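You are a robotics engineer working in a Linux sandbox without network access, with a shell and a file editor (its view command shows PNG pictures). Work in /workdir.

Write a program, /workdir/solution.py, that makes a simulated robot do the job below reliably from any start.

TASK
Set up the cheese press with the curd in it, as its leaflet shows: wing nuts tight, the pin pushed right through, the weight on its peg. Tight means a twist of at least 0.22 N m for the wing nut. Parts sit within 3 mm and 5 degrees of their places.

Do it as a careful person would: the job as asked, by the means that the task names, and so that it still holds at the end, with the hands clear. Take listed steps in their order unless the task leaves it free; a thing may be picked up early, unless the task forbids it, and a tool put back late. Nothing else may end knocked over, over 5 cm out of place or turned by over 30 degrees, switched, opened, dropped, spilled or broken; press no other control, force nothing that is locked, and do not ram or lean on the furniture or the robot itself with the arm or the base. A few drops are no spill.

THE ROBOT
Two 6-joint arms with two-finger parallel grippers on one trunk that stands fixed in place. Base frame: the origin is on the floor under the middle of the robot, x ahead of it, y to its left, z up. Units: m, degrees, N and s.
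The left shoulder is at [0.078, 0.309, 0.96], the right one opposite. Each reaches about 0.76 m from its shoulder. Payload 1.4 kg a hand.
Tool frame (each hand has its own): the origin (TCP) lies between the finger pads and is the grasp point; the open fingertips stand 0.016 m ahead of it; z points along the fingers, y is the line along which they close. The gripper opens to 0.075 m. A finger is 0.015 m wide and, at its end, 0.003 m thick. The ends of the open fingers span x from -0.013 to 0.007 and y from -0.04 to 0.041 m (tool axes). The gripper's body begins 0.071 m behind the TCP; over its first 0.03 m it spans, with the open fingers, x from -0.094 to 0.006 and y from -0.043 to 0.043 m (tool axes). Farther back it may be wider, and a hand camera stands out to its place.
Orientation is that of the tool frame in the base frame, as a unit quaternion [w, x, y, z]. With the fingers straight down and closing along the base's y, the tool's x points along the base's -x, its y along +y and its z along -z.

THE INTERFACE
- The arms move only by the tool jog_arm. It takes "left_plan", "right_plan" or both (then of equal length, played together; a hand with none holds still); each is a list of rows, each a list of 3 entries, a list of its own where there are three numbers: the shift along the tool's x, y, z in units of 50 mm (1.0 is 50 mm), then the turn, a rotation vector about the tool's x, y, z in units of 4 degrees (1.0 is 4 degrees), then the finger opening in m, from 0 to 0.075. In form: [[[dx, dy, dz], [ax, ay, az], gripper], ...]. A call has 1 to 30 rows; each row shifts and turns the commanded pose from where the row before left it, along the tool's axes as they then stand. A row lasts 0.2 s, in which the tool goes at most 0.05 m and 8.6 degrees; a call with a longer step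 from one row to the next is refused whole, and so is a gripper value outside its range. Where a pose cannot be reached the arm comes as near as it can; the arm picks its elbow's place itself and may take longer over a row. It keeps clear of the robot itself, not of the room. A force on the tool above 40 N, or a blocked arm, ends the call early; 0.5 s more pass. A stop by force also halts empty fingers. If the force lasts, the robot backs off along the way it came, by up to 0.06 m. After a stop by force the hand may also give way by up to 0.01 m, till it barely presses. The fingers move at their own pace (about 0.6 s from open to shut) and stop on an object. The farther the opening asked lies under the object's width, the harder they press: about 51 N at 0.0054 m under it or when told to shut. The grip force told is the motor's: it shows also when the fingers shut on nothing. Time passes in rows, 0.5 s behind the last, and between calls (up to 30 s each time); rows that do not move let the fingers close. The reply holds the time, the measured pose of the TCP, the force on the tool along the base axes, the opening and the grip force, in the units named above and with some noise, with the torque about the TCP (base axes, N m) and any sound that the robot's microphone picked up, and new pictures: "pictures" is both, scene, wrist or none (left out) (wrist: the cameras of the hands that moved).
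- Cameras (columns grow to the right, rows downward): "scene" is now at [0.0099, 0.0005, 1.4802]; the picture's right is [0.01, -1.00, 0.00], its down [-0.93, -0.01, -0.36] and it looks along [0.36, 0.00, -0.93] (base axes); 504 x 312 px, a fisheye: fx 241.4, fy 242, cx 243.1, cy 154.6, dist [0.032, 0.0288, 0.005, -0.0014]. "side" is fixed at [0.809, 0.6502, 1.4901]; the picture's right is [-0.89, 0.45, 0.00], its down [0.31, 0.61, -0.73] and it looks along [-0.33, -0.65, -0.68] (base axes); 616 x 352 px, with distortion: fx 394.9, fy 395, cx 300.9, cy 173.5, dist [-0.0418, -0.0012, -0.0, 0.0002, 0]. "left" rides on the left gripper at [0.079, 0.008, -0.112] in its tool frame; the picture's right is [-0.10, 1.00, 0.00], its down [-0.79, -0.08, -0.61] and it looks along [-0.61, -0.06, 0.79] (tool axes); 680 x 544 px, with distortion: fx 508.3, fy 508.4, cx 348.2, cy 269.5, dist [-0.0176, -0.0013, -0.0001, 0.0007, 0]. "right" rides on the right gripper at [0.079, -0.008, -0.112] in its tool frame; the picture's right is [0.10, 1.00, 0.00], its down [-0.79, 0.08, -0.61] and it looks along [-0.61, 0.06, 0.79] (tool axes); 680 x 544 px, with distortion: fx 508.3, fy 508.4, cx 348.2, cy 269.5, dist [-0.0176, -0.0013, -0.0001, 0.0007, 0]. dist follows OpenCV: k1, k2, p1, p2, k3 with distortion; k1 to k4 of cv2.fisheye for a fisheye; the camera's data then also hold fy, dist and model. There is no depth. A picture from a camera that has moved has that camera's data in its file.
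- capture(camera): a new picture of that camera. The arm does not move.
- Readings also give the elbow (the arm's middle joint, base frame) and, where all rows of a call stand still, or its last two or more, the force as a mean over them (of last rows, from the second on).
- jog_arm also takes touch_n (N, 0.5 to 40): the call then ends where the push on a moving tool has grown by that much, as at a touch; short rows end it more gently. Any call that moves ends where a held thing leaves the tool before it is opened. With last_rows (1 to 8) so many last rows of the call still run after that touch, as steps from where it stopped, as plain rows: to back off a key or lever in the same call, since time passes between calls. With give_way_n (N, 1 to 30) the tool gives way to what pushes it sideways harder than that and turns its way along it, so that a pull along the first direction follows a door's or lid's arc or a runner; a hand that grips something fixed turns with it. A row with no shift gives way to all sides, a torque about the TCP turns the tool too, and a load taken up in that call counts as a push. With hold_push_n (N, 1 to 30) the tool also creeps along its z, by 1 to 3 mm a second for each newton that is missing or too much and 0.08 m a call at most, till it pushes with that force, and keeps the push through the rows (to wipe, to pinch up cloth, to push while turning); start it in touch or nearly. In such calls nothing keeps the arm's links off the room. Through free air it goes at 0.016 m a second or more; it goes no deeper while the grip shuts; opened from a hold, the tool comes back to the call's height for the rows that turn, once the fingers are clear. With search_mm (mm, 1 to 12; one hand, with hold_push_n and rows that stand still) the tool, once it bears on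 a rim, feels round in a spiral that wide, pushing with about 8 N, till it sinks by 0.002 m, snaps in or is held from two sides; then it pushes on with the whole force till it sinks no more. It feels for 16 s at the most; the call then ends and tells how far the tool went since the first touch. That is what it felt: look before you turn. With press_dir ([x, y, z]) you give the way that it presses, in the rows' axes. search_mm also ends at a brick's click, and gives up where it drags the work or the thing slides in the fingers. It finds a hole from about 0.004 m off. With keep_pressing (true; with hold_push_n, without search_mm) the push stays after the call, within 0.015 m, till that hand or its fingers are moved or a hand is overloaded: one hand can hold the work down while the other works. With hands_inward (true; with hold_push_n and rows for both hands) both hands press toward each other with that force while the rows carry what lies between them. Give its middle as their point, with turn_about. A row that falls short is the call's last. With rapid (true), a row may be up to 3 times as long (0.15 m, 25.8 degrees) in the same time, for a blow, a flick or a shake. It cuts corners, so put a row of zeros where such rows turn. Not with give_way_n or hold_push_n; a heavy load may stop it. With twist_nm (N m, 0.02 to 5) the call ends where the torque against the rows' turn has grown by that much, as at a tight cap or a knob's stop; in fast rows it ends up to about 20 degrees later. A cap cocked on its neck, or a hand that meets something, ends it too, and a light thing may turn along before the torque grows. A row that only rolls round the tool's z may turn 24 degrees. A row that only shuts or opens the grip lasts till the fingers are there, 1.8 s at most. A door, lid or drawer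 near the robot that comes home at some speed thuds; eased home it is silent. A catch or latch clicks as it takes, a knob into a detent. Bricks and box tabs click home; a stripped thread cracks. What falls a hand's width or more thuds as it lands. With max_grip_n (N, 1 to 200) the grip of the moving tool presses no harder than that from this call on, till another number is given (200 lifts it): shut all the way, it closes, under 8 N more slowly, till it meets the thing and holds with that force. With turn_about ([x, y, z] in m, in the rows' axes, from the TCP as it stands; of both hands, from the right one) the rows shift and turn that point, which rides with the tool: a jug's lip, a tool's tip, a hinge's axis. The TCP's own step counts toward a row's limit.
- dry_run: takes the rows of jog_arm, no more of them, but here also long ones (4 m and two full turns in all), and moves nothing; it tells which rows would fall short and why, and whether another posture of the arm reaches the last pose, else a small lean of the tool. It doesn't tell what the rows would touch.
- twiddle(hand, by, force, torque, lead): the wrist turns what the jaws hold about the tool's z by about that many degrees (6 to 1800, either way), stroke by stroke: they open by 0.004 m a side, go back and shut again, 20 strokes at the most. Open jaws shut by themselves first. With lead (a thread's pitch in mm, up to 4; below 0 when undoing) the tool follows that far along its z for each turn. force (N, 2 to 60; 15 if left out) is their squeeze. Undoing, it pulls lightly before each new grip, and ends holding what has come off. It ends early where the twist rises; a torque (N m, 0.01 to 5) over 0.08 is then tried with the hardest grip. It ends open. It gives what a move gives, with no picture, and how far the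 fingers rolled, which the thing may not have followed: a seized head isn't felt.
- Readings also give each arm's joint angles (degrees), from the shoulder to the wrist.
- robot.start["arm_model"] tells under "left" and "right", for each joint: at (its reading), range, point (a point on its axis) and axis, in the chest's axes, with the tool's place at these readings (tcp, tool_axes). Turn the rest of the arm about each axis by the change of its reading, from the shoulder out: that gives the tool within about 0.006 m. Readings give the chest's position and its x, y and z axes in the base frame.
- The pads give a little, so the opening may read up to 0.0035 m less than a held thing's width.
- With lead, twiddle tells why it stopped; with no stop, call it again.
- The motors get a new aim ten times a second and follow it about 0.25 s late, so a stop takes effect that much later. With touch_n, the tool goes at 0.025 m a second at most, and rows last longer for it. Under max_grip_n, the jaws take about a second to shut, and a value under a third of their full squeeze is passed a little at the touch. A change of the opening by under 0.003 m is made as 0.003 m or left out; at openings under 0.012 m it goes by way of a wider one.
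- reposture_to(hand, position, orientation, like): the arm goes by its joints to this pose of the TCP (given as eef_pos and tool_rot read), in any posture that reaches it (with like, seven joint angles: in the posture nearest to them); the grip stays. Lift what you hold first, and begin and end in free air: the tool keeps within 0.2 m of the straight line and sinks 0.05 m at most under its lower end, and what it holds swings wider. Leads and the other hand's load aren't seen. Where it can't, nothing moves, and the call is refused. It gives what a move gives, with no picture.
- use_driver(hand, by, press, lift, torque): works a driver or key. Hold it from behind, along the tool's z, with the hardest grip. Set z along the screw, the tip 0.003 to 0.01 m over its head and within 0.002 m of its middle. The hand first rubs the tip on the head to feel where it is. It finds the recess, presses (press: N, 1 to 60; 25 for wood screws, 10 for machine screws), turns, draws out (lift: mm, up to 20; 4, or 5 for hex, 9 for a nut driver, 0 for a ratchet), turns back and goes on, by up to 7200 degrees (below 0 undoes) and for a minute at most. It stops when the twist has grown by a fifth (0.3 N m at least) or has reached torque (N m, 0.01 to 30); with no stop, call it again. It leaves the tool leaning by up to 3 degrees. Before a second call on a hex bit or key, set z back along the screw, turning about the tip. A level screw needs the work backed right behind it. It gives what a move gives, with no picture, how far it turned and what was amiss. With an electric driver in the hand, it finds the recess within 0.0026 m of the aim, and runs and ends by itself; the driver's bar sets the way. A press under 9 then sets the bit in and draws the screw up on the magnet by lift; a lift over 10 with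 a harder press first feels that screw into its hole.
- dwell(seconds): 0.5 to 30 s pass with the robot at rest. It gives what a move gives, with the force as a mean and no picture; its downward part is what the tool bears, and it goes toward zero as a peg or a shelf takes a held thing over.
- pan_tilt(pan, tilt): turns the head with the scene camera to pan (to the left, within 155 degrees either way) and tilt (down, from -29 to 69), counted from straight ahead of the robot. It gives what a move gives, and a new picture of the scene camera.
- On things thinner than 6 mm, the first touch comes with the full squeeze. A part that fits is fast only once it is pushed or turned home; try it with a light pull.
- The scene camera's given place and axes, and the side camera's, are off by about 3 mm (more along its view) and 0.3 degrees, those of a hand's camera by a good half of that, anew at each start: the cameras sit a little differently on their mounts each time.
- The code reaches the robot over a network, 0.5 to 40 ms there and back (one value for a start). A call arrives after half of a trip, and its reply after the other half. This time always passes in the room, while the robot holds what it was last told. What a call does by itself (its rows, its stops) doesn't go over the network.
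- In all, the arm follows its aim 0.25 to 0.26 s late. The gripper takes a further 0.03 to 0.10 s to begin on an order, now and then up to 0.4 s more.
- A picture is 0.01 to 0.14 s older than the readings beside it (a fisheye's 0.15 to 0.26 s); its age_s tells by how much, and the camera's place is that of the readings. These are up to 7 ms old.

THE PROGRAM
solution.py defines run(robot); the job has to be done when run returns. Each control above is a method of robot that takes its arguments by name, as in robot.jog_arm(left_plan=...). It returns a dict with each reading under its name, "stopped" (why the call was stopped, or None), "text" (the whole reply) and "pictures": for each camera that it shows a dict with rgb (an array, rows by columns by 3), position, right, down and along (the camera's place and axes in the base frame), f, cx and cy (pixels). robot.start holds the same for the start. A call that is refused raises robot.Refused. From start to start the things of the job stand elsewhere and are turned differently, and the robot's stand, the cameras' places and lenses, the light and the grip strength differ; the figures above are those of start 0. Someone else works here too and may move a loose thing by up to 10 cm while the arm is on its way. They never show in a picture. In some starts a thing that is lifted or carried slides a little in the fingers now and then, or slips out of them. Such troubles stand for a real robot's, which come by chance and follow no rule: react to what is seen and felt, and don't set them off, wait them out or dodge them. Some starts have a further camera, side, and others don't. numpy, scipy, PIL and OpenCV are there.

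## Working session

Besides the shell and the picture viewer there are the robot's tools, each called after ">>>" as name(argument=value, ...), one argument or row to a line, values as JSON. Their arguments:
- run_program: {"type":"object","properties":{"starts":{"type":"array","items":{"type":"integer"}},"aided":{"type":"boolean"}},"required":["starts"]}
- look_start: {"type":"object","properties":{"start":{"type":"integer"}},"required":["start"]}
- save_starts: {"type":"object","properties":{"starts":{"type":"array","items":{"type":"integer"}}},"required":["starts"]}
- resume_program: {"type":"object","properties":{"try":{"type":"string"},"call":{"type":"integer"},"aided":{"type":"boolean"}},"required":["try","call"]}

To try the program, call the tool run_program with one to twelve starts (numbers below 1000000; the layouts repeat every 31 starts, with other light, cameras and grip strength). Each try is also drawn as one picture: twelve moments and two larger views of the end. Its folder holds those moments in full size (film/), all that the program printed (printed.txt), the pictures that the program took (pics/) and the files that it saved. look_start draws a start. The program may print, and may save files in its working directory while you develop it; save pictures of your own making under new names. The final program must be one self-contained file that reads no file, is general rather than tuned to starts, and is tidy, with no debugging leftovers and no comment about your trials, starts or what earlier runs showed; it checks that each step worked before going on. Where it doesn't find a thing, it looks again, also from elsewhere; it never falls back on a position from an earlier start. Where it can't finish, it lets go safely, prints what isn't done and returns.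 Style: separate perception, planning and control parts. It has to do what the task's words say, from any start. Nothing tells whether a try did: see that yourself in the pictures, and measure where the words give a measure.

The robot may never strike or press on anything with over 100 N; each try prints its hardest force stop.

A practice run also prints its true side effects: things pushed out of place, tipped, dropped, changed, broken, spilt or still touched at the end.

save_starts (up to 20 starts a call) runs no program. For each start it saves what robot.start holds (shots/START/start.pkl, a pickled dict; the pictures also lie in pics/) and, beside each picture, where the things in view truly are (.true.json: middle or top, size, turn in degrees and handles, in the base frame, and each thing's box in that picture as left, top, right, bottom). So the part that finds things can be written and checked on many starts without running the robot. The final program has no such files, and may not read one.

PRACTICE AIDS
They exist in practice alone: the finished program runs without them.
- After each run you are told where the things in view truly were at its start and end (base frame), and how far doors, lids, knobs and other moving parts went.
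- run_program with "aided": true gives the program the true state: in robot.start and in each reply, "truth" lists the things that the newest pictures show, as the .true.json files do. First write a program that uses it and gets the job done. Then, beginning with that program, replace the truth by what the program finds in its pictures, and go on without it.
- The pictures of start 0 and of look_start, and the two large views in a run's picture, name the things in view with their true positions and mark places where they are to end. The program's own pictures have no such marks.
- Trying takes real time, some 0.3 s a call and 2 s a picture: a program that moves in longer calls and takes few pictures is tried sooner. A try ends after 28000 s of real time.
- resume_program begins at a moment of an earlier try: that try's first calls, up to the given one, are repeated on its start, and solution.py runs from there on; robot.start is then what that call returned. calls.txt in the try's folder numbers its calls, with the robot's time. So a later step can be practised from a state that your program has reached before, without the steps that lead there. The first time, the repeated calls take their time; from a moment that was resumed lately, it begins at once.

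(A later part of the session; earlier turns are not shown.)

>>> run_program(
  starts=[104,105,107,108,109,111,81,82,88,89],
)

```text
start 104: the program ran to its end; ended at 3001 s after 1569 calls; force stops 0; side effects: none; picture: runs/055_start104/film.png
truly, at the start (base frame, m): cheese press base middle [0.414, 0.061, 0.817], turned -98.0 degrees; whey dish middle [0.647, 0.412, 0.758], turned -4.0 degrees; cheese mould middle [0.654, 0.247, 0.773], turned 136.0 degrees; cheese curd middle [0.465, 0.465, 0.77], turned 40.0 degrees; round follower middle [0.457, 0.307, 0.763], turned -138.0 degrees; press pillar middle [0.351, 0.418, 0.796], turned 2.0 degrees; press pillar middle [0.344, 0.509, 0.796], turned -143.0 degrees; press bridge middle [0.584, -0.367, 0.78], turned 1.0 degrees; press plunger middle [0.389, 0.545, 0.749], turned 174.0 degrees; press lever middle [0.633, -0.136, 0.769], turned -103.0 degrees; pivot pin middle [0.44, -0.204, 0.758], turned 177.0 degrees; iron weight middle [0.358, -0.316, 0.76], turned -41.0 degrees; wing nut middle [0.481, -0.153, 0.759], turned 73.0 degrees; wing nut middle [0.511, -0.206, 0.759], turned 72.0 degrees; curd board middle [0.481, 0.38, 0.753], turned -92.0 degrees; lever board middle [0.53, -0.259, 0.745], turned -89.0 degrees
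truly, at the end (base frame, m): cheese press base middle [0.397, 0.073, 0.817], turned -102.0 degrees; whey dish middle [0.402, 0.108, 0.777], turned -177.0 degrees; cheese mould middle [0.402, 0.109, 0.798], turned 111.0 degrees; cheese curd middle [0.403, 0.109, 0.795], turned -85.0 degrees; round follower middle [0.402, 0.11, 0.828], turned -105.0 degrees; press pillar middle [0.422, 0.193, 0.814], turned -26.0 degrees; press pillar middle [0.386, 0.02, 0.814], turned 125.0 degrees; press bridge middle [0.405, 0.107, 0.89], turned -102.0 degrees; press plunger middle [0.405, 0.107, 0.87], turned 80.0 degrees; press lever middle [0.391, 0.04, 0.915], turned -102.0 degrees; pivot pin middle [0.406, 0.143, 0.91], turned -102.0 degrees; iron weight middle [0.371, -0.055, 0.928], turned -112.0 degrees; wing nut middle [0.422, 0.193, 0.885], turned -35.0 degrees; wing nut middle [0.386, 0.021, 0.885], turned 33.0 degrees; curd board middle [0.481, 0.38, 0.753], turned -92.0 degrees; lever board middle [0.53, -0.259, 0.745], turned -89.0 degrees
END 17 of 17 mishaps 0

start 105: the program ran to its end; ended at 3150 s after 1607 calls; force stops 0; side effects: none; picture: runs/055_start105/film.png
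truly, at the start (base frame, m): cheese press base middle [0.555, -0.014, 0.817], turned -13.0 degrees; whey dish middle [0.581, 0.413, 0.759], turned -17.0 degrees; cheese mould middle [0.657, 0.149, 0.773], turned 30.0 degrees; cheese curd middle [0.447, 0.239, 0.77], turned 150.0 degrees; round follower middle [0.343, 0.29, 0.763], turned -122.0 degrees; press pillar middle [0.468, 0.462, 0.753], turned 10.0 degrees; press pillar middle [0.482, 0.137, 0.796], turned -157.0 degrees; press bridge middle [0.589, -0.411, 0.78], turned -173.0 degrees; press plunger middle [0.44, 0.335, 0.779], turned -6.0 degrees; press lever middle [0.602, -0.251, 0.769], turned 81.0 degrees; pivot pin middle [0.321, -0.407, 0.748], turned 154.0 degrees; iron weight middle [0.386, -0.431, 0.764], turned 6.0 degrees; wing nut middle [0.444, -0.267, 0.759], turned -84.0 degrees; wing nut middle [0.444, -0.362, 0.759], turned 105.0 degrees; curd board middle [0.491, 0.268, 0.753], turned -81.0 degrees; lever board middle [0.499, -0.351, 0.745], turned -84.0 degrees
truly, at the end (base frame, m): cheese press base middle [0.445, -0.1, 0.817], turned -3.0 degrees; whey dish middle [0.412, -0.099, 0.777], turned -63.0 degrees; cheese mould middle [0.41, -0.098, 0.798], turned -16.0 degrees; cheese curd middle [0.409, -0.101, 0.795], turned 97.0 degrees; round follower middle [0.41, -0.099, 0.828], turned -5.0 degrees; press pillar middle [0.499, -0.103, 0.814], turned -138.0 degrees; press pillar middle [0.323, -0.094, 0.814], turned 162.0 degrees; press bridge middle [0.41, -0.099, 0.89], turned -3.0 degrees; press plunger middle [0.409, -0.098, 0.87], turned -115.0 degrees; press lever middle [0.478, -0.102, 0.915], turned -3.0 degrees; pivot pin middle [0.374, -0.104, 0.91], turned -3.0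 degrees; iron weight middle [0.574, -0.107, 0.929], turned 77.0 degrees; wing nut middle [0.323, -0.094, 0.885], turned 70.0 degrees; wing nut middle [0.498, -0.103, 0.885], turned -173.0 degrees; lever board middle [0.499, -0.351, 0.745], turned -84.0 degrees; curd board middle [0.491, 0.268, 0.753], turned -81.0 degrees
END 17 of 17 mishaps 1

start 107: the program ran to its end; ended at 3611 s after 1948 calls; force stops 0; side effects: none; picture: runs/055_start107/film.png
truly, at the start (base frame, m): cheese press base middle [0.474, 0.053, 0.817], turned -6.0 degrees; whey dish middle [0.664, 0.383, 0.759], turned 93.0 degrees; cheese mould middle [0.599, 0.25, 0.776], turned -138.0 degrees; cheese curd middle [0.527, 0.378, 0.77], turned 106.0 degrees; round follower middle [0.383, 0.268, 0.763], turned 18.0 degrees; press pillar middle [0.404, 0.427, 0.796], turned 30.0 degrees; press pillar middle [0.476, 0.501, 0.753], turned 7.0 degrees; press bridge middle [0.567, -0.283, 0.78], turned 109.0 degrees; press plunger middle [0.417, 0.371, 0.779], turned 131.0 degrees; press lever middle [0.667, -0.276, 0.769], turned -69.0 degrees; pivot pin middle [0.373, -0.303, 0.758], turned 61.0 degrees; iron weight middle [0.444, -0.312, 0.764], turned -78.0 degrees; wing nut middle [0.461, -0.176, 0.759], turned -153.0 degrees; wing nut middle [0.484, -0.249, 0.759], turned -68.0 degrees; curd board middle [0.521, 0.324, 0.753], turned -78.0 degrees; lever board middle [0.517, -0.225, 0.745], turned -78.0 degrees
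truly, at the end (base frame, m): cheese press base middle [0.444, 0.084, 0.817], turned 10.0 degrees; whey dish middle [0.408, 0.079, 0.777], turned -162.0 degrees; cheese mould middle [0.408, 0.078, 0.798], turned -173.0 degrees; cheese curd middle [0.408, 0.078, 0.795], turned 26.0 degrees; round follower middle [0.407, 0.078, 0.828], turned -78.0 degrees; press pillar middle [0.323, 0.061, 0.814], turned -36.0 degrees; press pillar middle [0.496, 0.092, 0.814], turned 131.0 degrees; press bridge middle [0.41, 0.077, 0.89], turned 10.0 degrees; press plunger middle [0.41, 0.077, 0.87], turned 124.0 degrees; press lever middle [0.478, 0.089, 0.915], turned 10.0 degrees; pivot pin middle [0.377, 0.064, 0.91], turned 10.0 degrees; iron weight middle [0.573, 0.105, 0.928], turned -22.0 degrees; wing nut middle [0.323, 0.062, 0.885], turned -60.0 degrees; wing nut middle [0.496, 0.093, 0.885], turned -33.0 degrees; curd board middle [0.521, 0.324, 0.753], turned -78.0 degrees; lever board middle [0.517, -0.225, 0.745], turned -78.0 degrees
END 17 of 17 mishaps 2

start 108: the program ran to its end; ended at 3260 s after 1788 calls; force stops 0; side effects: none; picture: runs/055_start108/film.png
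truly, at the start (base frame, m): cheese press base middle [0.453, 0.054, 0.817], turned -156.0 degrees; whey dish middle [0.554, 0.466, 0.759], turned -50.0 degrees; cheese mould middle [0.535, 0.323, 0.776], turned -66.0 degrees; cheese curd middle [0.413, 0.38, 0.77], turned 170.0 degrees; round follower middle [0.301, 0.351, 0.763], turned -34.0 degrees; press pillar middle [0.407, 0.273, 0.796], turned 155.0 degrees; press pillar middle [0.599, 0.353, 0.796], turned 92.0 degrees; press bridge middle [0.516, -0.332, 0.78], turned -103.0 degrees; press plunger middle [0.348, 0.292, 0.779], turned 97.0 degrees; press lever middle [0.573, -0.433, 0.769], turned 86.0 degrees; pivot pin middle [0.36, -0.304, 0.758], turned -131.0 degrees; iron weight middle [0.336, -0.431, 0.762], turned 139.0 degrees; wing nut middle [0.46, -0.173, 0.752], turned -125.0 degrees; wing nut middle [0.414, -0.229, 0.759], turned 65.0 degrees; curd board middle [0.439, 0.357, 0.753], turned -82.0 degrees; lever board middle [0.482, -0.324, 0.745], turned -103.0 degrees
truly, at the end (base frame, m): cheese press base middle [0.391, 0.082, 0.817], turned -139.0 degrees; whey dish middle [0.416, 0.105, 0.777], turned 159.0 degrees; cheese mould middle [0.416, 0.106, 0.798], turned -85.0 degrees; cheese curd middle [0.418, 0.106, 0.795], turned -156.0 degrees; round follower middle [0.415, 0.107, 0.828], turned -128.0 degrees; press pillar middle [0.485, 0.163, 0.814], turned 137.0 degrees; press pillar middle [0.35, 0.048, 0.814], turned 59.0 degrees; press bridge middle [0.417, 0.104, 0.89], turned -139.0 degrees; press plunger middle [0.417, 0.104, 0.87], turned -85.0 degrees; press lever middle [0.365, 0.059, 0.915], turned -139.0 degrees; pivot pin middle [0.439, 0.132, 0.91], turned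 -139.0 degrees; iron weight middle [0.29, -0.005, 0.928], turned -96.0 degrees; wing nut middle [0.484, 0.162, 0.885], turned 149.0 degrees; wing nut middle [0.351, 0.047, 0.885], turned -82.0 degrees; curd board middle [0.438, 0.358, 0.753], turned -82.0 degrees; lever board middle [0.482, -0.324, 0.745], turned -103.0 degrees
END 17 of 17 mishaps 1

start 109: the program ran to its end; ended at 2967 s after 1541 calls; force stops 0; side effects: none; picture: runs/055_start109/film.png
truly, at the start (base frame, m): cheese press base middle [0.448, -0.04, 0.817], turned 109.0 degrees; whey dish middle [0.651, 0.394, 0.759], turned 111.0 degrees; cheese mould middle [0.64, 0.165, 0.776], turned 127.0 degrees; cheese curd middle [0.411, 0.346, 0.77], turned 75.0 degrees; round follower middle [0.464, 0.208, 0.763], turned -67.0 degrees; press pillar middle [0.566, 0.293, 0.796], turned 35.0 degrees; press pillar middle [0.37, 0.24, 0.796], turned -118.0 degrees; press bridge middle [0.538, -0.5, 0.776], turned 2.0 degrees; press plunger middle [0.332, 0.389, 0.769], turned -139.0 degrees; press lever middle [0.655, -0.216, 0.769], turned -127.0 degrees; pivot pin middle [0.341, -0.383, 0.758], turned 104.0 degrees; iron weight middle [0.377, -0.477, 0.764], turned 71.0 degrees; wing nut middle [0.469, -0.256, 0.759], turned 95.0 degrees; wing nut middle [0.455, -0.387, 0.759], turned 98.0 degrees; curd board middle [0.506, 0.276, 0.753], turned -87.0 degrees; lever board middle [0.495, -0.35, 0.745], turned -90.0 degrees
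truly, at the end (base frame, m): cheese press base middle [0.383, -0.031, 0.817], turned 88.0 degrees; whey dish middle [0.381, -0.066, 0.777], turned 148.0 degrees; cheese mould middle [0.38, -0.067, 0.798], turned 77.0 degrees; cheese curd middle [0.381, -0.068, 0.795], turned 45.0 degrees; round follower middle [0.379, -0.066, 0.828], turned -129.0 degrees; press pillar middle [0.385, 0.022, 0.814], turned -3.0 degrees; press pillar middle [0.377, -0.154, 0.814], turned -147.0 degrees; press bridge middle [0.381, -0.067, 0.89], turned 87.0 degrees; press plunger middle [0.382, -0.067, 0.87], turned 88.0 degrees; press lever middle [0.384, 0.001, 0.915], turned 87.0 degrees; pivot pin middle [0.387, -0.102, 0.91], turned 87.0 degrees; iron weight middle [0.389, 0.098, 0.929], turned 143.0 degrees; wing nut middle [0.378, -0.154, 0.885], turned -39.0 degrees; wing nut middle [0.385, 0.022, 0.885], turned -163.0 degrees; lever board middle [0.495, -0.35, 0.745], turned -90.0 degrees; curd board middle [0.506, 0.276, 0.753], turned -87.0 degrees
END 17 of 17 mishaps 1

start 111: the program ran to its end; ended at 2180 s after 1148 calls; force stops 0; side effects: none; picture: runs/055_start111/film.png
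truly, at the start (base frame, m): cheese press base middle [0.542, -0.213, 0.817], turned 18.0 degrees; whey dish middle [0.592, 0.168, 0.759], turned -2.0 degrees; cheese mould middle [0.588, 0.028, 0.776], turned 3.0 degrees; cheese curd middle [0.44, 0.224, 0.77], turned -81.0 degrees; round follower middle [0.319, 0.213, 0.759], turned -84.0 degrees; press pillar middle [0.494, -0.013, 0.786], turned 144.0 degrees; press pillar middle [0.419, -0.014, 0.786], turned 25.0 degrees; press bridge middle [0.538, -0.524, 0.78], turned -96.0 degrees; press plunger middle [0.493, 0.041, 0.779], turned 93.0 degrees; press lever middle [0.644, -0.597, 0.769], turned 100.0 degrees; pivot pin middle [0.408, -0.484, 0.758], turned 108.0 degrees; iron weight middle [0.385, -0.631, 0.764], turned -117.0 degrees; wing nut middle [0.473, -0.376, 0.752], turned 103.0 degrees; wing nut middle [0.44, -0.545, 0.759], turned 12.0 degrees; lever board middle [0.503, -0.521, 0.745], turned -96.0 degrees; curd board middle [0.495, 0.13, 0.753], turned -90.0 degrees
truly, at the end (base frame, m): cheese press base middle [0.435, -0.215, 0.817], turned 44.0 degrees; whey dish middle [0.408, -0.239, 0.777], turned 81.0 degrees; cheese mould middle [0.406, -0.239, 0.798], turned -11.0 degrees; cheese curd middle [0.407, -0.24, 0.795], turned -157.0 degrees; round follower middle [0.407, -0.239, 0.828], turned 67.0 degrees; press pillar middle [0.473, -0.178, 0.814], turned 118.0 degrees; press pillar middle [0.347, -0.301, 0.814], turned -13.0 degrees; press bridge middle [0.411, -0.239, 0.89], turned 44.0 degrees; press plunger middle [0.493, 0.041, 0.779], turned 93.0 degrees; press lever middle [0.644, -0.597, 0.769], turned 100.0 degrees; pivot pin middle [0.408, -0.484, 0.758], turned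 108.0 degrees; iron weight middle [0.385, -0.631, 0.764], turned -117.0 degrees; wing nut middle [0.347, -0.301, 0.885], turned 60.0 degrees; wing nut middle [0.472, -0.178, 0.885], turned 145.0 degrees; lever board middle [0.503, -0.521, 0.745], turned -96.0 degrees; curd board middle [0.495, 0.13, 0.753], turned -90.0 degrees
END 11 of 17 mishaps 3

start 81: the program ran to its end; ended at 3560 s after 1896 calls; force stops 0; side effects: none; picture: runs/055_start81/film.png
truly, at the start (base frame, m): cheese press base middle [0.476, 0.069, 0.817], turned -151.0 degrees; whey dish middle [0.349, 0.475, 0.759], turned -96.0 degrees; cheese mould middle [0.662, 0.471, 0.773], turned -85.0 degrees; cheese curd middle [0.454, 0.526, 0.767], turned -108.0 degrees; round follower middle [0.532, 0.367, 0.763], turned 8.0 degrees; press pillar middle [0.398, 0.198, 0.753], turned 179.0 degrees; press pillar middle [0.33, 0.362, 0.796], turned 147.0 degrees; press bridge middle [0.564, -0.258, 0.78], turned -89.0 degrees; press plunger middle [0.398, 0.306, 0.779], turned 168.0 degrees; press lever middle [0.669, -0.343, 0.769], turned -118.0 degrees; pivot pin middle [0.429, -0.242, 0.758], turned -175.0 degrees; iron weight middle [0.395, -0.388, 0.764], turned -113.0 degrees; wing nut middle [0.477, -0.187, 0.759], turned 7.0 degrees; wing nut middle [0.495, -0.224, 0.759], turned -179.0 degrees; curd board middle [0.486, 0.384, 0.753], turned -91.0 degrees; lever board middle [0.529, -0.259, 0.745], turned -89.0 degrees
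truly, at the end (base frame, m): cheese press base middle [0.43, 0.094, 0.817], turned -124.0 degrees; whey dish middle [0.449, 0.124, 0.777], turned 138.0 degrees; cheese mould middle [0.448, 0.124, 0.798], turned -117.0 degrees; cheese curd middle [0.448, 0.122, 0.795], turned 178.0 degrees; round follower middle [0.447, 0.123, 0.828], turned 3.0 degrees; press pillar middle [0.499, 0.195, 0.814], turned 57.0 degrees; press pillar middle [0.401, 0.049, 0.814], turned 99.0 degrees; press bridge middle [0.45, 0.123, 0.89], turned -124.0 degrees; press plunger middle [0.45, 0.123, 0.87], turned -16.0 degrees; press lever middle [0.411, 0.066, 0.915], turned -124.0 degrees; pivot pin middle [0.44, 0.172, 0.893], turned -113.0 degrees; iron weight middle [0.395, -0.388, 0.764], turned -113.0 degrees; wing nut middle [0.499, 0.196, 0.885], turned -20.0 degrees; wing nut middle [0.401, 0.05, 0.885], turned -138.0 degrees; curd board middle [0.486, 0.385, 0.753], turned -91.0 degrees; lever board middle [0.529, -0.259, 0.745], turned -90.0 degrees
END 14 of 17 mishaps 4

start 82: the program ran to its end; ended at 2994 s after 1503 calls; force stops 0; side effects: none; picture: runs/055_start82/film.png
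truly, at the start (base frame, m): cheese press base middle [0.467, -0.09, 0.817], turned -83.0 degrees; whey dish middle [0.553, 0.352, 0.759], turned -133.0 degrees; cheese mould middle [0.615, 0.11, 0.776], turned -95.0 degrees; cheese curd middle [0.425, 0.222, 0.77], turned -110.0 degrees; round follower middle [0.507, 0.234, 0.763], turned -7.0 degrees; press pillar middle [0.737, 0.244, 0.753], turned -91.0 degrees; press pillar middle [0.379, 0.348, 0.796], turned 179.0 degrees; press bridge middle [0.58, -0.42, 0.78], turned -94.0 degrees; press plunger middle [0.578, 0.187, 0.779], turned -106.0 degrees; press lever middle [0.706, -0.409, 0.769], turned 126.0 degrees; pivot pin middle [0.442, -0.411, 0.758], turned -14.0 degrees; iron weight middle [0.4, -0.534, 0.764], turned -176.0 degrees; wing nut middle [0.487, -0.297, 0.759], turned 51.0 degrees; wing nut middle [0.533, -0.408, 0.759], turned 112.0 degrees; lever board middle [0.545, -0.417, 0.745], turned -94.0 degrees; curd board middle [0.527, 0.223, 0.753], turned -90.0 degrees
truly, at the end (base frame, m): cheese press base middle [0.427, -0.084, 0.817], turned -69.0 degrees; whey dish middle [0.413, -0.051, 0.777], turned 172.0 degrees; cheese mould middle [0.413, -0.051, 0.798], turned -118.0 degrees; cheese curd middle [0.413, -0.049, 0.795], turned -148.0 degrees; round follower middle [0.413, -0.05, 0.828], turned -32.0 degrees; press pillar middle [0.447, -0.133, 0.814], turned 111.0 degrees; press pillar middle [0.383, 0.03, 0.814], turned 126.0 degrees; press bridge middle [0.415, -0.051, 0.89], turned -69.0 degrees; press plunger middle [0.415, -0.05, 0.87], turned -164.0 degrees; press lever middle [0.439, -0.115, 0.915], turned -69.0 degrees; pivot pin middle [0.396, -0.021, 0.91],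 turned -70.0 degrees; iron weight middle [0.474, -0.207, 0.928], turned -110.0 degrees; wing nut middle [0.383, 0.031, 0.885], turned 124.0 degrees; wing nut middle [0.446, -0.133, 0.885], turned 171.0 degrees; lever board middle [0.545, -0.417, 0.745], turned -94.0 degrees; curd board middle [0.526, 0.223, 0.753], turned -90.0 degrees
END 17 of 17 mishaps 2

start 88: the program ran to its end; ended at 3426 s after 1600 calls; force stops 0; side effects: none; picture: runs/055_start88/film.png
truly, at the start (base frame, m): cheese press base middle [0.432, -0.168, 0.817], turned -100.0 degrees; whey dish middle [0.602, 0.262, 0.759], turned -99.0 degrees; cheese mould middle [0.558, 0.112, 0.776], turned 84.0 degrees; cheese curd middle [0.489, 0.245, 0.77], turned 2.0 degrees; round follower middle [0.412, 0.058, 0.763], turned 151.0 degrees; press pillar middle [0.438, 0.131, 0.796], turned -101.0 degrees; press pillar middle [0.308, 0.217, 0.796], turned 172.0 degrees; press bridge middle [0.5, -0.509, 0.78], turned -77.0 degrees; press plunger middle [0.387, 0.245, 0.779], turned -84.0 degrees; press lever middle [0.61, -0.365, 0.767], turned 84.0 degrees; pivot pin middle [0.396, -0.556, 0.758], turned 11.0 degrees; iron weight middle [0.37, -0.638, 0.764], turned -177.0 degrees; wing nut middle [0.423, -0.371, 0.748], turned -171.0 degrees; wing nut middle [0.41, -0.471, 0.759], turned 87.0 degrees; curd board middle [0.444, 0.165, 0.753], turned -99.0 degrees; lever board middle [0.465, -0.516, 0.745], turned -77.0 degrees
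truly, at the end (base frame, m): cheese press base middle [0.388, -0.167, 0.817], turned -83.0 degrees; whey dish middle [0.383, -0.133, 0.777], turned -156.0 degrees; cheese mould middle [0.382, -0.133, 0.798], turned 92.0 degrees; cheese curd middle [0.38, -0.133, 0.795], turned 40.0 degrees; round follower middle [0.382, -0.133, 0.828], turned 173.0 degrees; press pillar middle [0.373, -0.045, 0.814], turned -159.0 degrees; press pillar middle [0.395, -0.22, 0.814], turned 111.0 degrees; press bridge middle [0.384, -0.132, 0.89], turned -83.0 degrees; press plunger middle [0.384, -0.132, 0.87], turned -95.0 degrees; press lever middle [0.392, -0.2, 0.915], turned -83.0 degrees; pivot pin middle [0.373, -0.098, 0.91], turned -83.0 degrees; iron weight middle [0.404, -0.297, 0.929], turned -140.0 degrees; wing nut middle [0.373, -0.045, 0.885], turned 101.0 degrees; wing nut middle [0.395, -0.22, 0.885], turned 164.0 degrees; lever board middle [0.465, -0.516, 0.745], turned -77.0 degrees; curd board middle [0.444, 0.165, 0.753], turned -99.0 degrees
END 17 of 17 mishaps 3

start 89: the program ran to its end; ended at 1301 s after 684 calls; force stops 0; side effects: none; picture: runs/055_start89/film.png
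truly, at the start (base frame, m): cheese press base middle [0.52, -0.155, 0.817], turned -158.0 degrees; whey dish middle [0.605, 0.214, 0.759], turned -7.0 degrees; cheese mould middle [0.599, 0.068, 0.776], turned 126.0 degrees; cheese curd middle [0.452, 0.357, 0.765], turned 171.0 degrees; round follower middle [0.421, 0.209, 0.763], turned 107.0 degrees; press pillar middle [0.502, 0.162, 0.796], turned 123.0 degrees; press pillar middle [0.293, 0.275, 0.786], turned 176.0 degrees; press bridge middle [0.478, -0.399, 0.78], turned -90.0 degrees; press plunger middle [0.399, 0.051, 0.749], turned 9.0 degrees; press lever middle [0.617, -0.502, 0.767], turned -127.0 degrees; pivot pin middle [0.34, -0.381, 0.758], turned 136.0 degrees; iron weight middle [0.313, -0.479, 0.764], turned -39.0 degrees; wing nut middle [0.418, -0.342, 0.759], turned 153.0 degrees; wing nut middle [0.421, -0.459, 0.759], turned 114.0 degrees; curd board middle [0.463, 0.206, 0.753], turned -95.0 degrees; lever board middle [0.442, -0.44, 0.745], turned -90.0 degrees
truly, at the end (base frame, m): cheese press base middle [0.395, -0.145, 0.817], turned 141.0 degrees; whey dish middle [0.424, -0.168, 0.777], turned -112.0 degrees; cheese mould middle [0.425, -0.168, 0.798], turned 165.0 degrees; cheese curd middle [0.321, -0.61, 0.76], turned 170.0 degrees; round follower middle [0.421, 0.208, 0.763], turned 107.0 degrees; press pillar middle [0.502, 0.162, 0.796], turned 123.0 degrees; press pillar middle [0.293, 0.275, 0.786], turned 176.0 degrees; press bridge middle [0.478, -0.399, 0.78], turned -90.0 degrees; press plunger middle [0.399, 0.051, 0.749], turned 9.0 degrees; press lever middle [0.617, -0.502, 0.767], turned -127.0 degrees; pivot pin middle [0.34, -0.381, 0.758], turned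 136.0 degrees; iron weight middle [0.313, -0.479, 0.764], turned -39.0 degrees; wing nut middle [0.418, -0.342, 0.759], turned 153.0 degrees; wing nut middle [0.421, -0.459, 0.759], turned 114.0 degrees; lever board middle [0.442, -0.44, 0.745], turned -90.0 degrees; curd board middle [0.463, 0.206, 0.753], turned -95.0 degrees
END 5 of 17 mishaps 3
```

```bash
cd /workdir && for s in 104 105 107 108 109 111 81 82 88 89; do echo "== $s"; grep -h '!!\|NOTE' runs/055_start$s/log.txt | grep -v 'twist\|held thing left' | cut -c1-220 | head -12; done
```

```text
== 104
1368   NOTE jog_arm stopped in row 10 (left hand): the torque grew by the amount asked [-0.06, 0.04, 0.04]
1374   NOTE jog_arm stopped in row 5 (left hand): the torque grew by the amount asked [-0.03, -0.15, 0.08]
2203   NOTE jog_arm stopped in row 21 (right hand): the torque grew by the amount asked [-0.11, -0.09, 0.04]
2212   NOTE jog_arm stopped in row 7 (right hand): the torque grew by the amount asked [0.03, -0.1, 0.04]
2243   NOTE jog_arm stopped in row 12 (left hand): the torque grew by the amount asked [-0.07, 0.05, -0.05]
2250   NOTE jog_arm stopped in row 13 (left hand): the torque grew by the amount asked [-0.12, 0.13, 0.12]
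== 105
1368   NOTE jog_arm stopped in row 25 (right hand): the torque grew by the amount asked [-0.1, -0.01, -0.05]
1377   NOTE jog_arm stopped in row 4 (right hand): the torque grew by the amount asked [0.03, -0.03, 0.09]
2205   NOTE jog_arm stopped in row 9 (left hand): the torque grew by the amount asked [-0.01, -0.05, 0.07]
2212   NOTE jog_arm stopped in row 5 (left hand): the torque grew by the amount asked [-0.09, -0.07, 0.09]
2244   NOTE jog_arm stopped in row 13 (right hand): the torque grew by the amount asked [-0.02, 0.0, -0.08]
2251   NOTE jog_arm stopped in row 4 (right hand): the torque grew by the amount asked [0.04, -0.01, 0.09]
2392 !! While fitting the lever: the lever is not in the hand as it should be <fetch>pick>.
== 107
1343   NOTE jog_arm stopped in row 6 (left hand): the torque grew by the amount asked [-0.02, -0.11, 0.04]
1348   NOTE jog_arm stopped in row 4 (left hand): the torque grew by the amount asked [0.1, -0.03, 0.14]
1629 !! While tightening the nut: the nut does not go into its place <install>insert>.
2393   NOTE jog_arm stopped in row 18 (left hand): the torque grew by the amount asked [0.1, -0.05, 0.16]
2401   NOTE jog_arm stopped in row 3 (left hand): the torque grew by the amount asked [0.23, -0.04, 0.14]
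2436   NOTE jog_arm stopped in row 13 (right hand): the torque grew by the amount asked [0.03, 0.16, -0.25]
2479   NOTE jog_arm stopped in row 11 (right hand): the torque grew by the amount asked [0.19, -0.18, 0.31]
2486   NOTE jog_arm stopped in row 4 (right hand): the torque grew by the amount asked [0.19, 0.01, 0.09]
2853 !! While fitting the lever: the lever does not go into its place <insert>.
== 108
772 !! While tightening the nut: the left arm does not reach <install>fetch>pick>reach_for>stroke>reaching>.
1533   NOTE jog_arm stopped in row 21 (left hand): the torque grew by the amount asked [-0.02, -0.05, 0.01]
1542   NOTE jog_arm stopped in row 5 (left hand): the torque grew by the amount asked [-0.01, -0.05, 0.05]
2062   NOTE jog_arm stopped in row 15 (right hand): the torque grew by the amount asked [0.01, -0.1, -0.06]
2070   NOTE jog_arm stopped in row 6 (right hand): the torque grew by the amount asked [0.19, 0.21, 0.16]
2411   NOTE jog_arm stopped in row 19 (left hand): the torque grew by the amount asked [-0.02, 0.0, -0.07]
2421   NOTE jog_arm stopped in row 8 (left hand): the torque grew by the amount asked [0.01, -0.12, 0.05]
== 109
1200   NOTE jog_arm stopped in row 19 (right hand): the torque grew by the amount asked [-0.14, -0.01, 0.12]
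1209   NOTE jog_arm stopped in row 11 (right hand): the torque grew by the amount asked [-0.06, -0.12, 0.13]
2019   NOTE jog_arm stopped in row 12 (left hand): the torque grew by the amount asked [-0.01, -0.09, 0.06]
2026   NOTE jog_arm stopped in row 4 (left hand): the torque grew by the amount asked [-0.08, -0.13, 0.07]
2042 !! While tightening the nut: the right arm does not reach <<genexpr>>screw>reach_for>stroke>reaching>.
2090   NOTE jog_arm stopped in row 11 (left hand): the torque grew by the amount asked [-0.13, -0.09, 0.14]
2097   NOTE jog_arm stopped in row 4 (left hand): the torque grew by the amount asked [0.0, -0.16, 0.14]
2139   NOTE jog_arm stopped in row 3 (right hand): the torque grew by the amount asked [0.14, -0.04, -0.01]
2143   NOTE jog_arm stopped in row 10 (right hand): the torque grew by the amount asked [0.24, 0.09, 0.08]
== 111
1289   NOTE jog_arm stopped in row 24 (right hand): the torque grew by the amount asked [-0.04, -0.1, 0.06]
1299   NOTE jog_arm stopped in row 5 (right hand): the torque grew by the amount asked [0.22, 0.0, 0.09]
2030 !! While tightening the nut: the right arm does not reach <<genexpr>>screw>reach_for>stroke>reaching>.
2094 !! While tightening the nut: the right arm does not reach <<genexpr>>screw>reach_for>stroke>reaching>.
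2158 !! While tightening the nut: the right arm does not reach <<genexpr>>screw>reach_for>stroke>reaching>.
== 81
784 !! While fitting the bridge: the right arm does not reach <insert>enter>stroke>reaching>.
1737   NOTE jog_arm stopped in row 22 (left hand): the torque grew by the amount asked [-0.02, 0.05, 0.09]
1745   NOTE jog_arm stopped in row 5 (left hand): the torque grew by the amount asked [0.0, -0.14, 0.1]
2560   NOTE jog_arm stopped in row 14 (left hand): the torque grew by the amount asked [0.0, -0.09, 0.02]
2569   NOTE jog_arm stopped in row 9 (left hand): the torque grew by the amount asked [0.22, -0.08, 0.06]
2606   NOTE jog_arm stopped in row 16 (left hand): the torque grew by the amount asked [-0.1, 0.11, 0.1]
2614   NOTE jog_arm stopped in row 4 (left hand): the torque grew by the amount asked [-0.11, 0.14, 0.09]
3290 !! While pushing through the pin: the pin is not to be seen <checks>install>fetch>find>.
3541 !! While pushing through the pin: the pin is not to be seen <checks>install>fetch>find>.
== 82
1388   NOTE jog_arm stopped in row 22 (left hand): the torque grew by the amount asked [-0.07, -0.01, -0.02]
1398   NOTE jog_arm stopped in row 8 (left hand): the torque grew by the amount asked [0.03, -0.01, 0.09]
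1923   NOTE jog_arm stopped in row 17 (right hand): the torque grew by the amount asked [0.01, -0.03, 0.0]
1932   NOTE jog_arm stopped in row 4 (right hand): the torque grew by the amount asked [0.15, 0.01, 0.11]
1972   NOTE jog_arm stopped in row 11 (right hand): the torque grew by the amount asked [-0.06, 0.03, 0.07]
1978   NOTE jog_arm stopped in row 4 (right hand): the torque grew by the amount asked [-0.11, 0.0, 0.09]
2611 !! While pushing through the pin: the pin does not sit well <checks>install>leave>.
== 88
1110 !! While tightening the nut: the nut cannot be brought to its place <install>fetch>.
1442 !! While tightening the nut: the nut is not in the hand as it should be <install>fetch>pick>.
2005   NOTE jog_arm stopped in row 19 (left hand): the torque grew by the amount asked [-0.06, -0.01, 0.02]
2054   NOTE jog_arm stopped in row 12 (right hand): the torque grew by the amount asked [0.07, 0.05, -0.1]
2061   NOTE jog_arm stopped in row 14 (right hand): the torque grew by the amount asked [-0.01, 0.27, 0.01]
2499   NOTE jog_arm stopped in row 7 (right hand): the torque grew by the amount asked [-0.24, 0.11, 0.28]
2505   NOTE jog_arm stopped in row 5 (right hand): the torque grew by the amount asked [-0.14, 0.15, 0.11]
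2530   NOTE jog_arm stopped in row 12 (right hand): the torque grew by the amount asked [0.02, -0.16, 0.06]
2537   NOTE jog_arm stopped in row 7 (right hand): the torque grew by the amount asked [0.23, 0.13, 0.15]
== 89
854 !! While fitting the curd: the curd does not go into its place <insert>.
1000 !! While fitting the curd: the curd is not in the hand as it should be <fetch>pick>.
1260 !! While fitting the curd: the curd does not go into its place <insert>.
```

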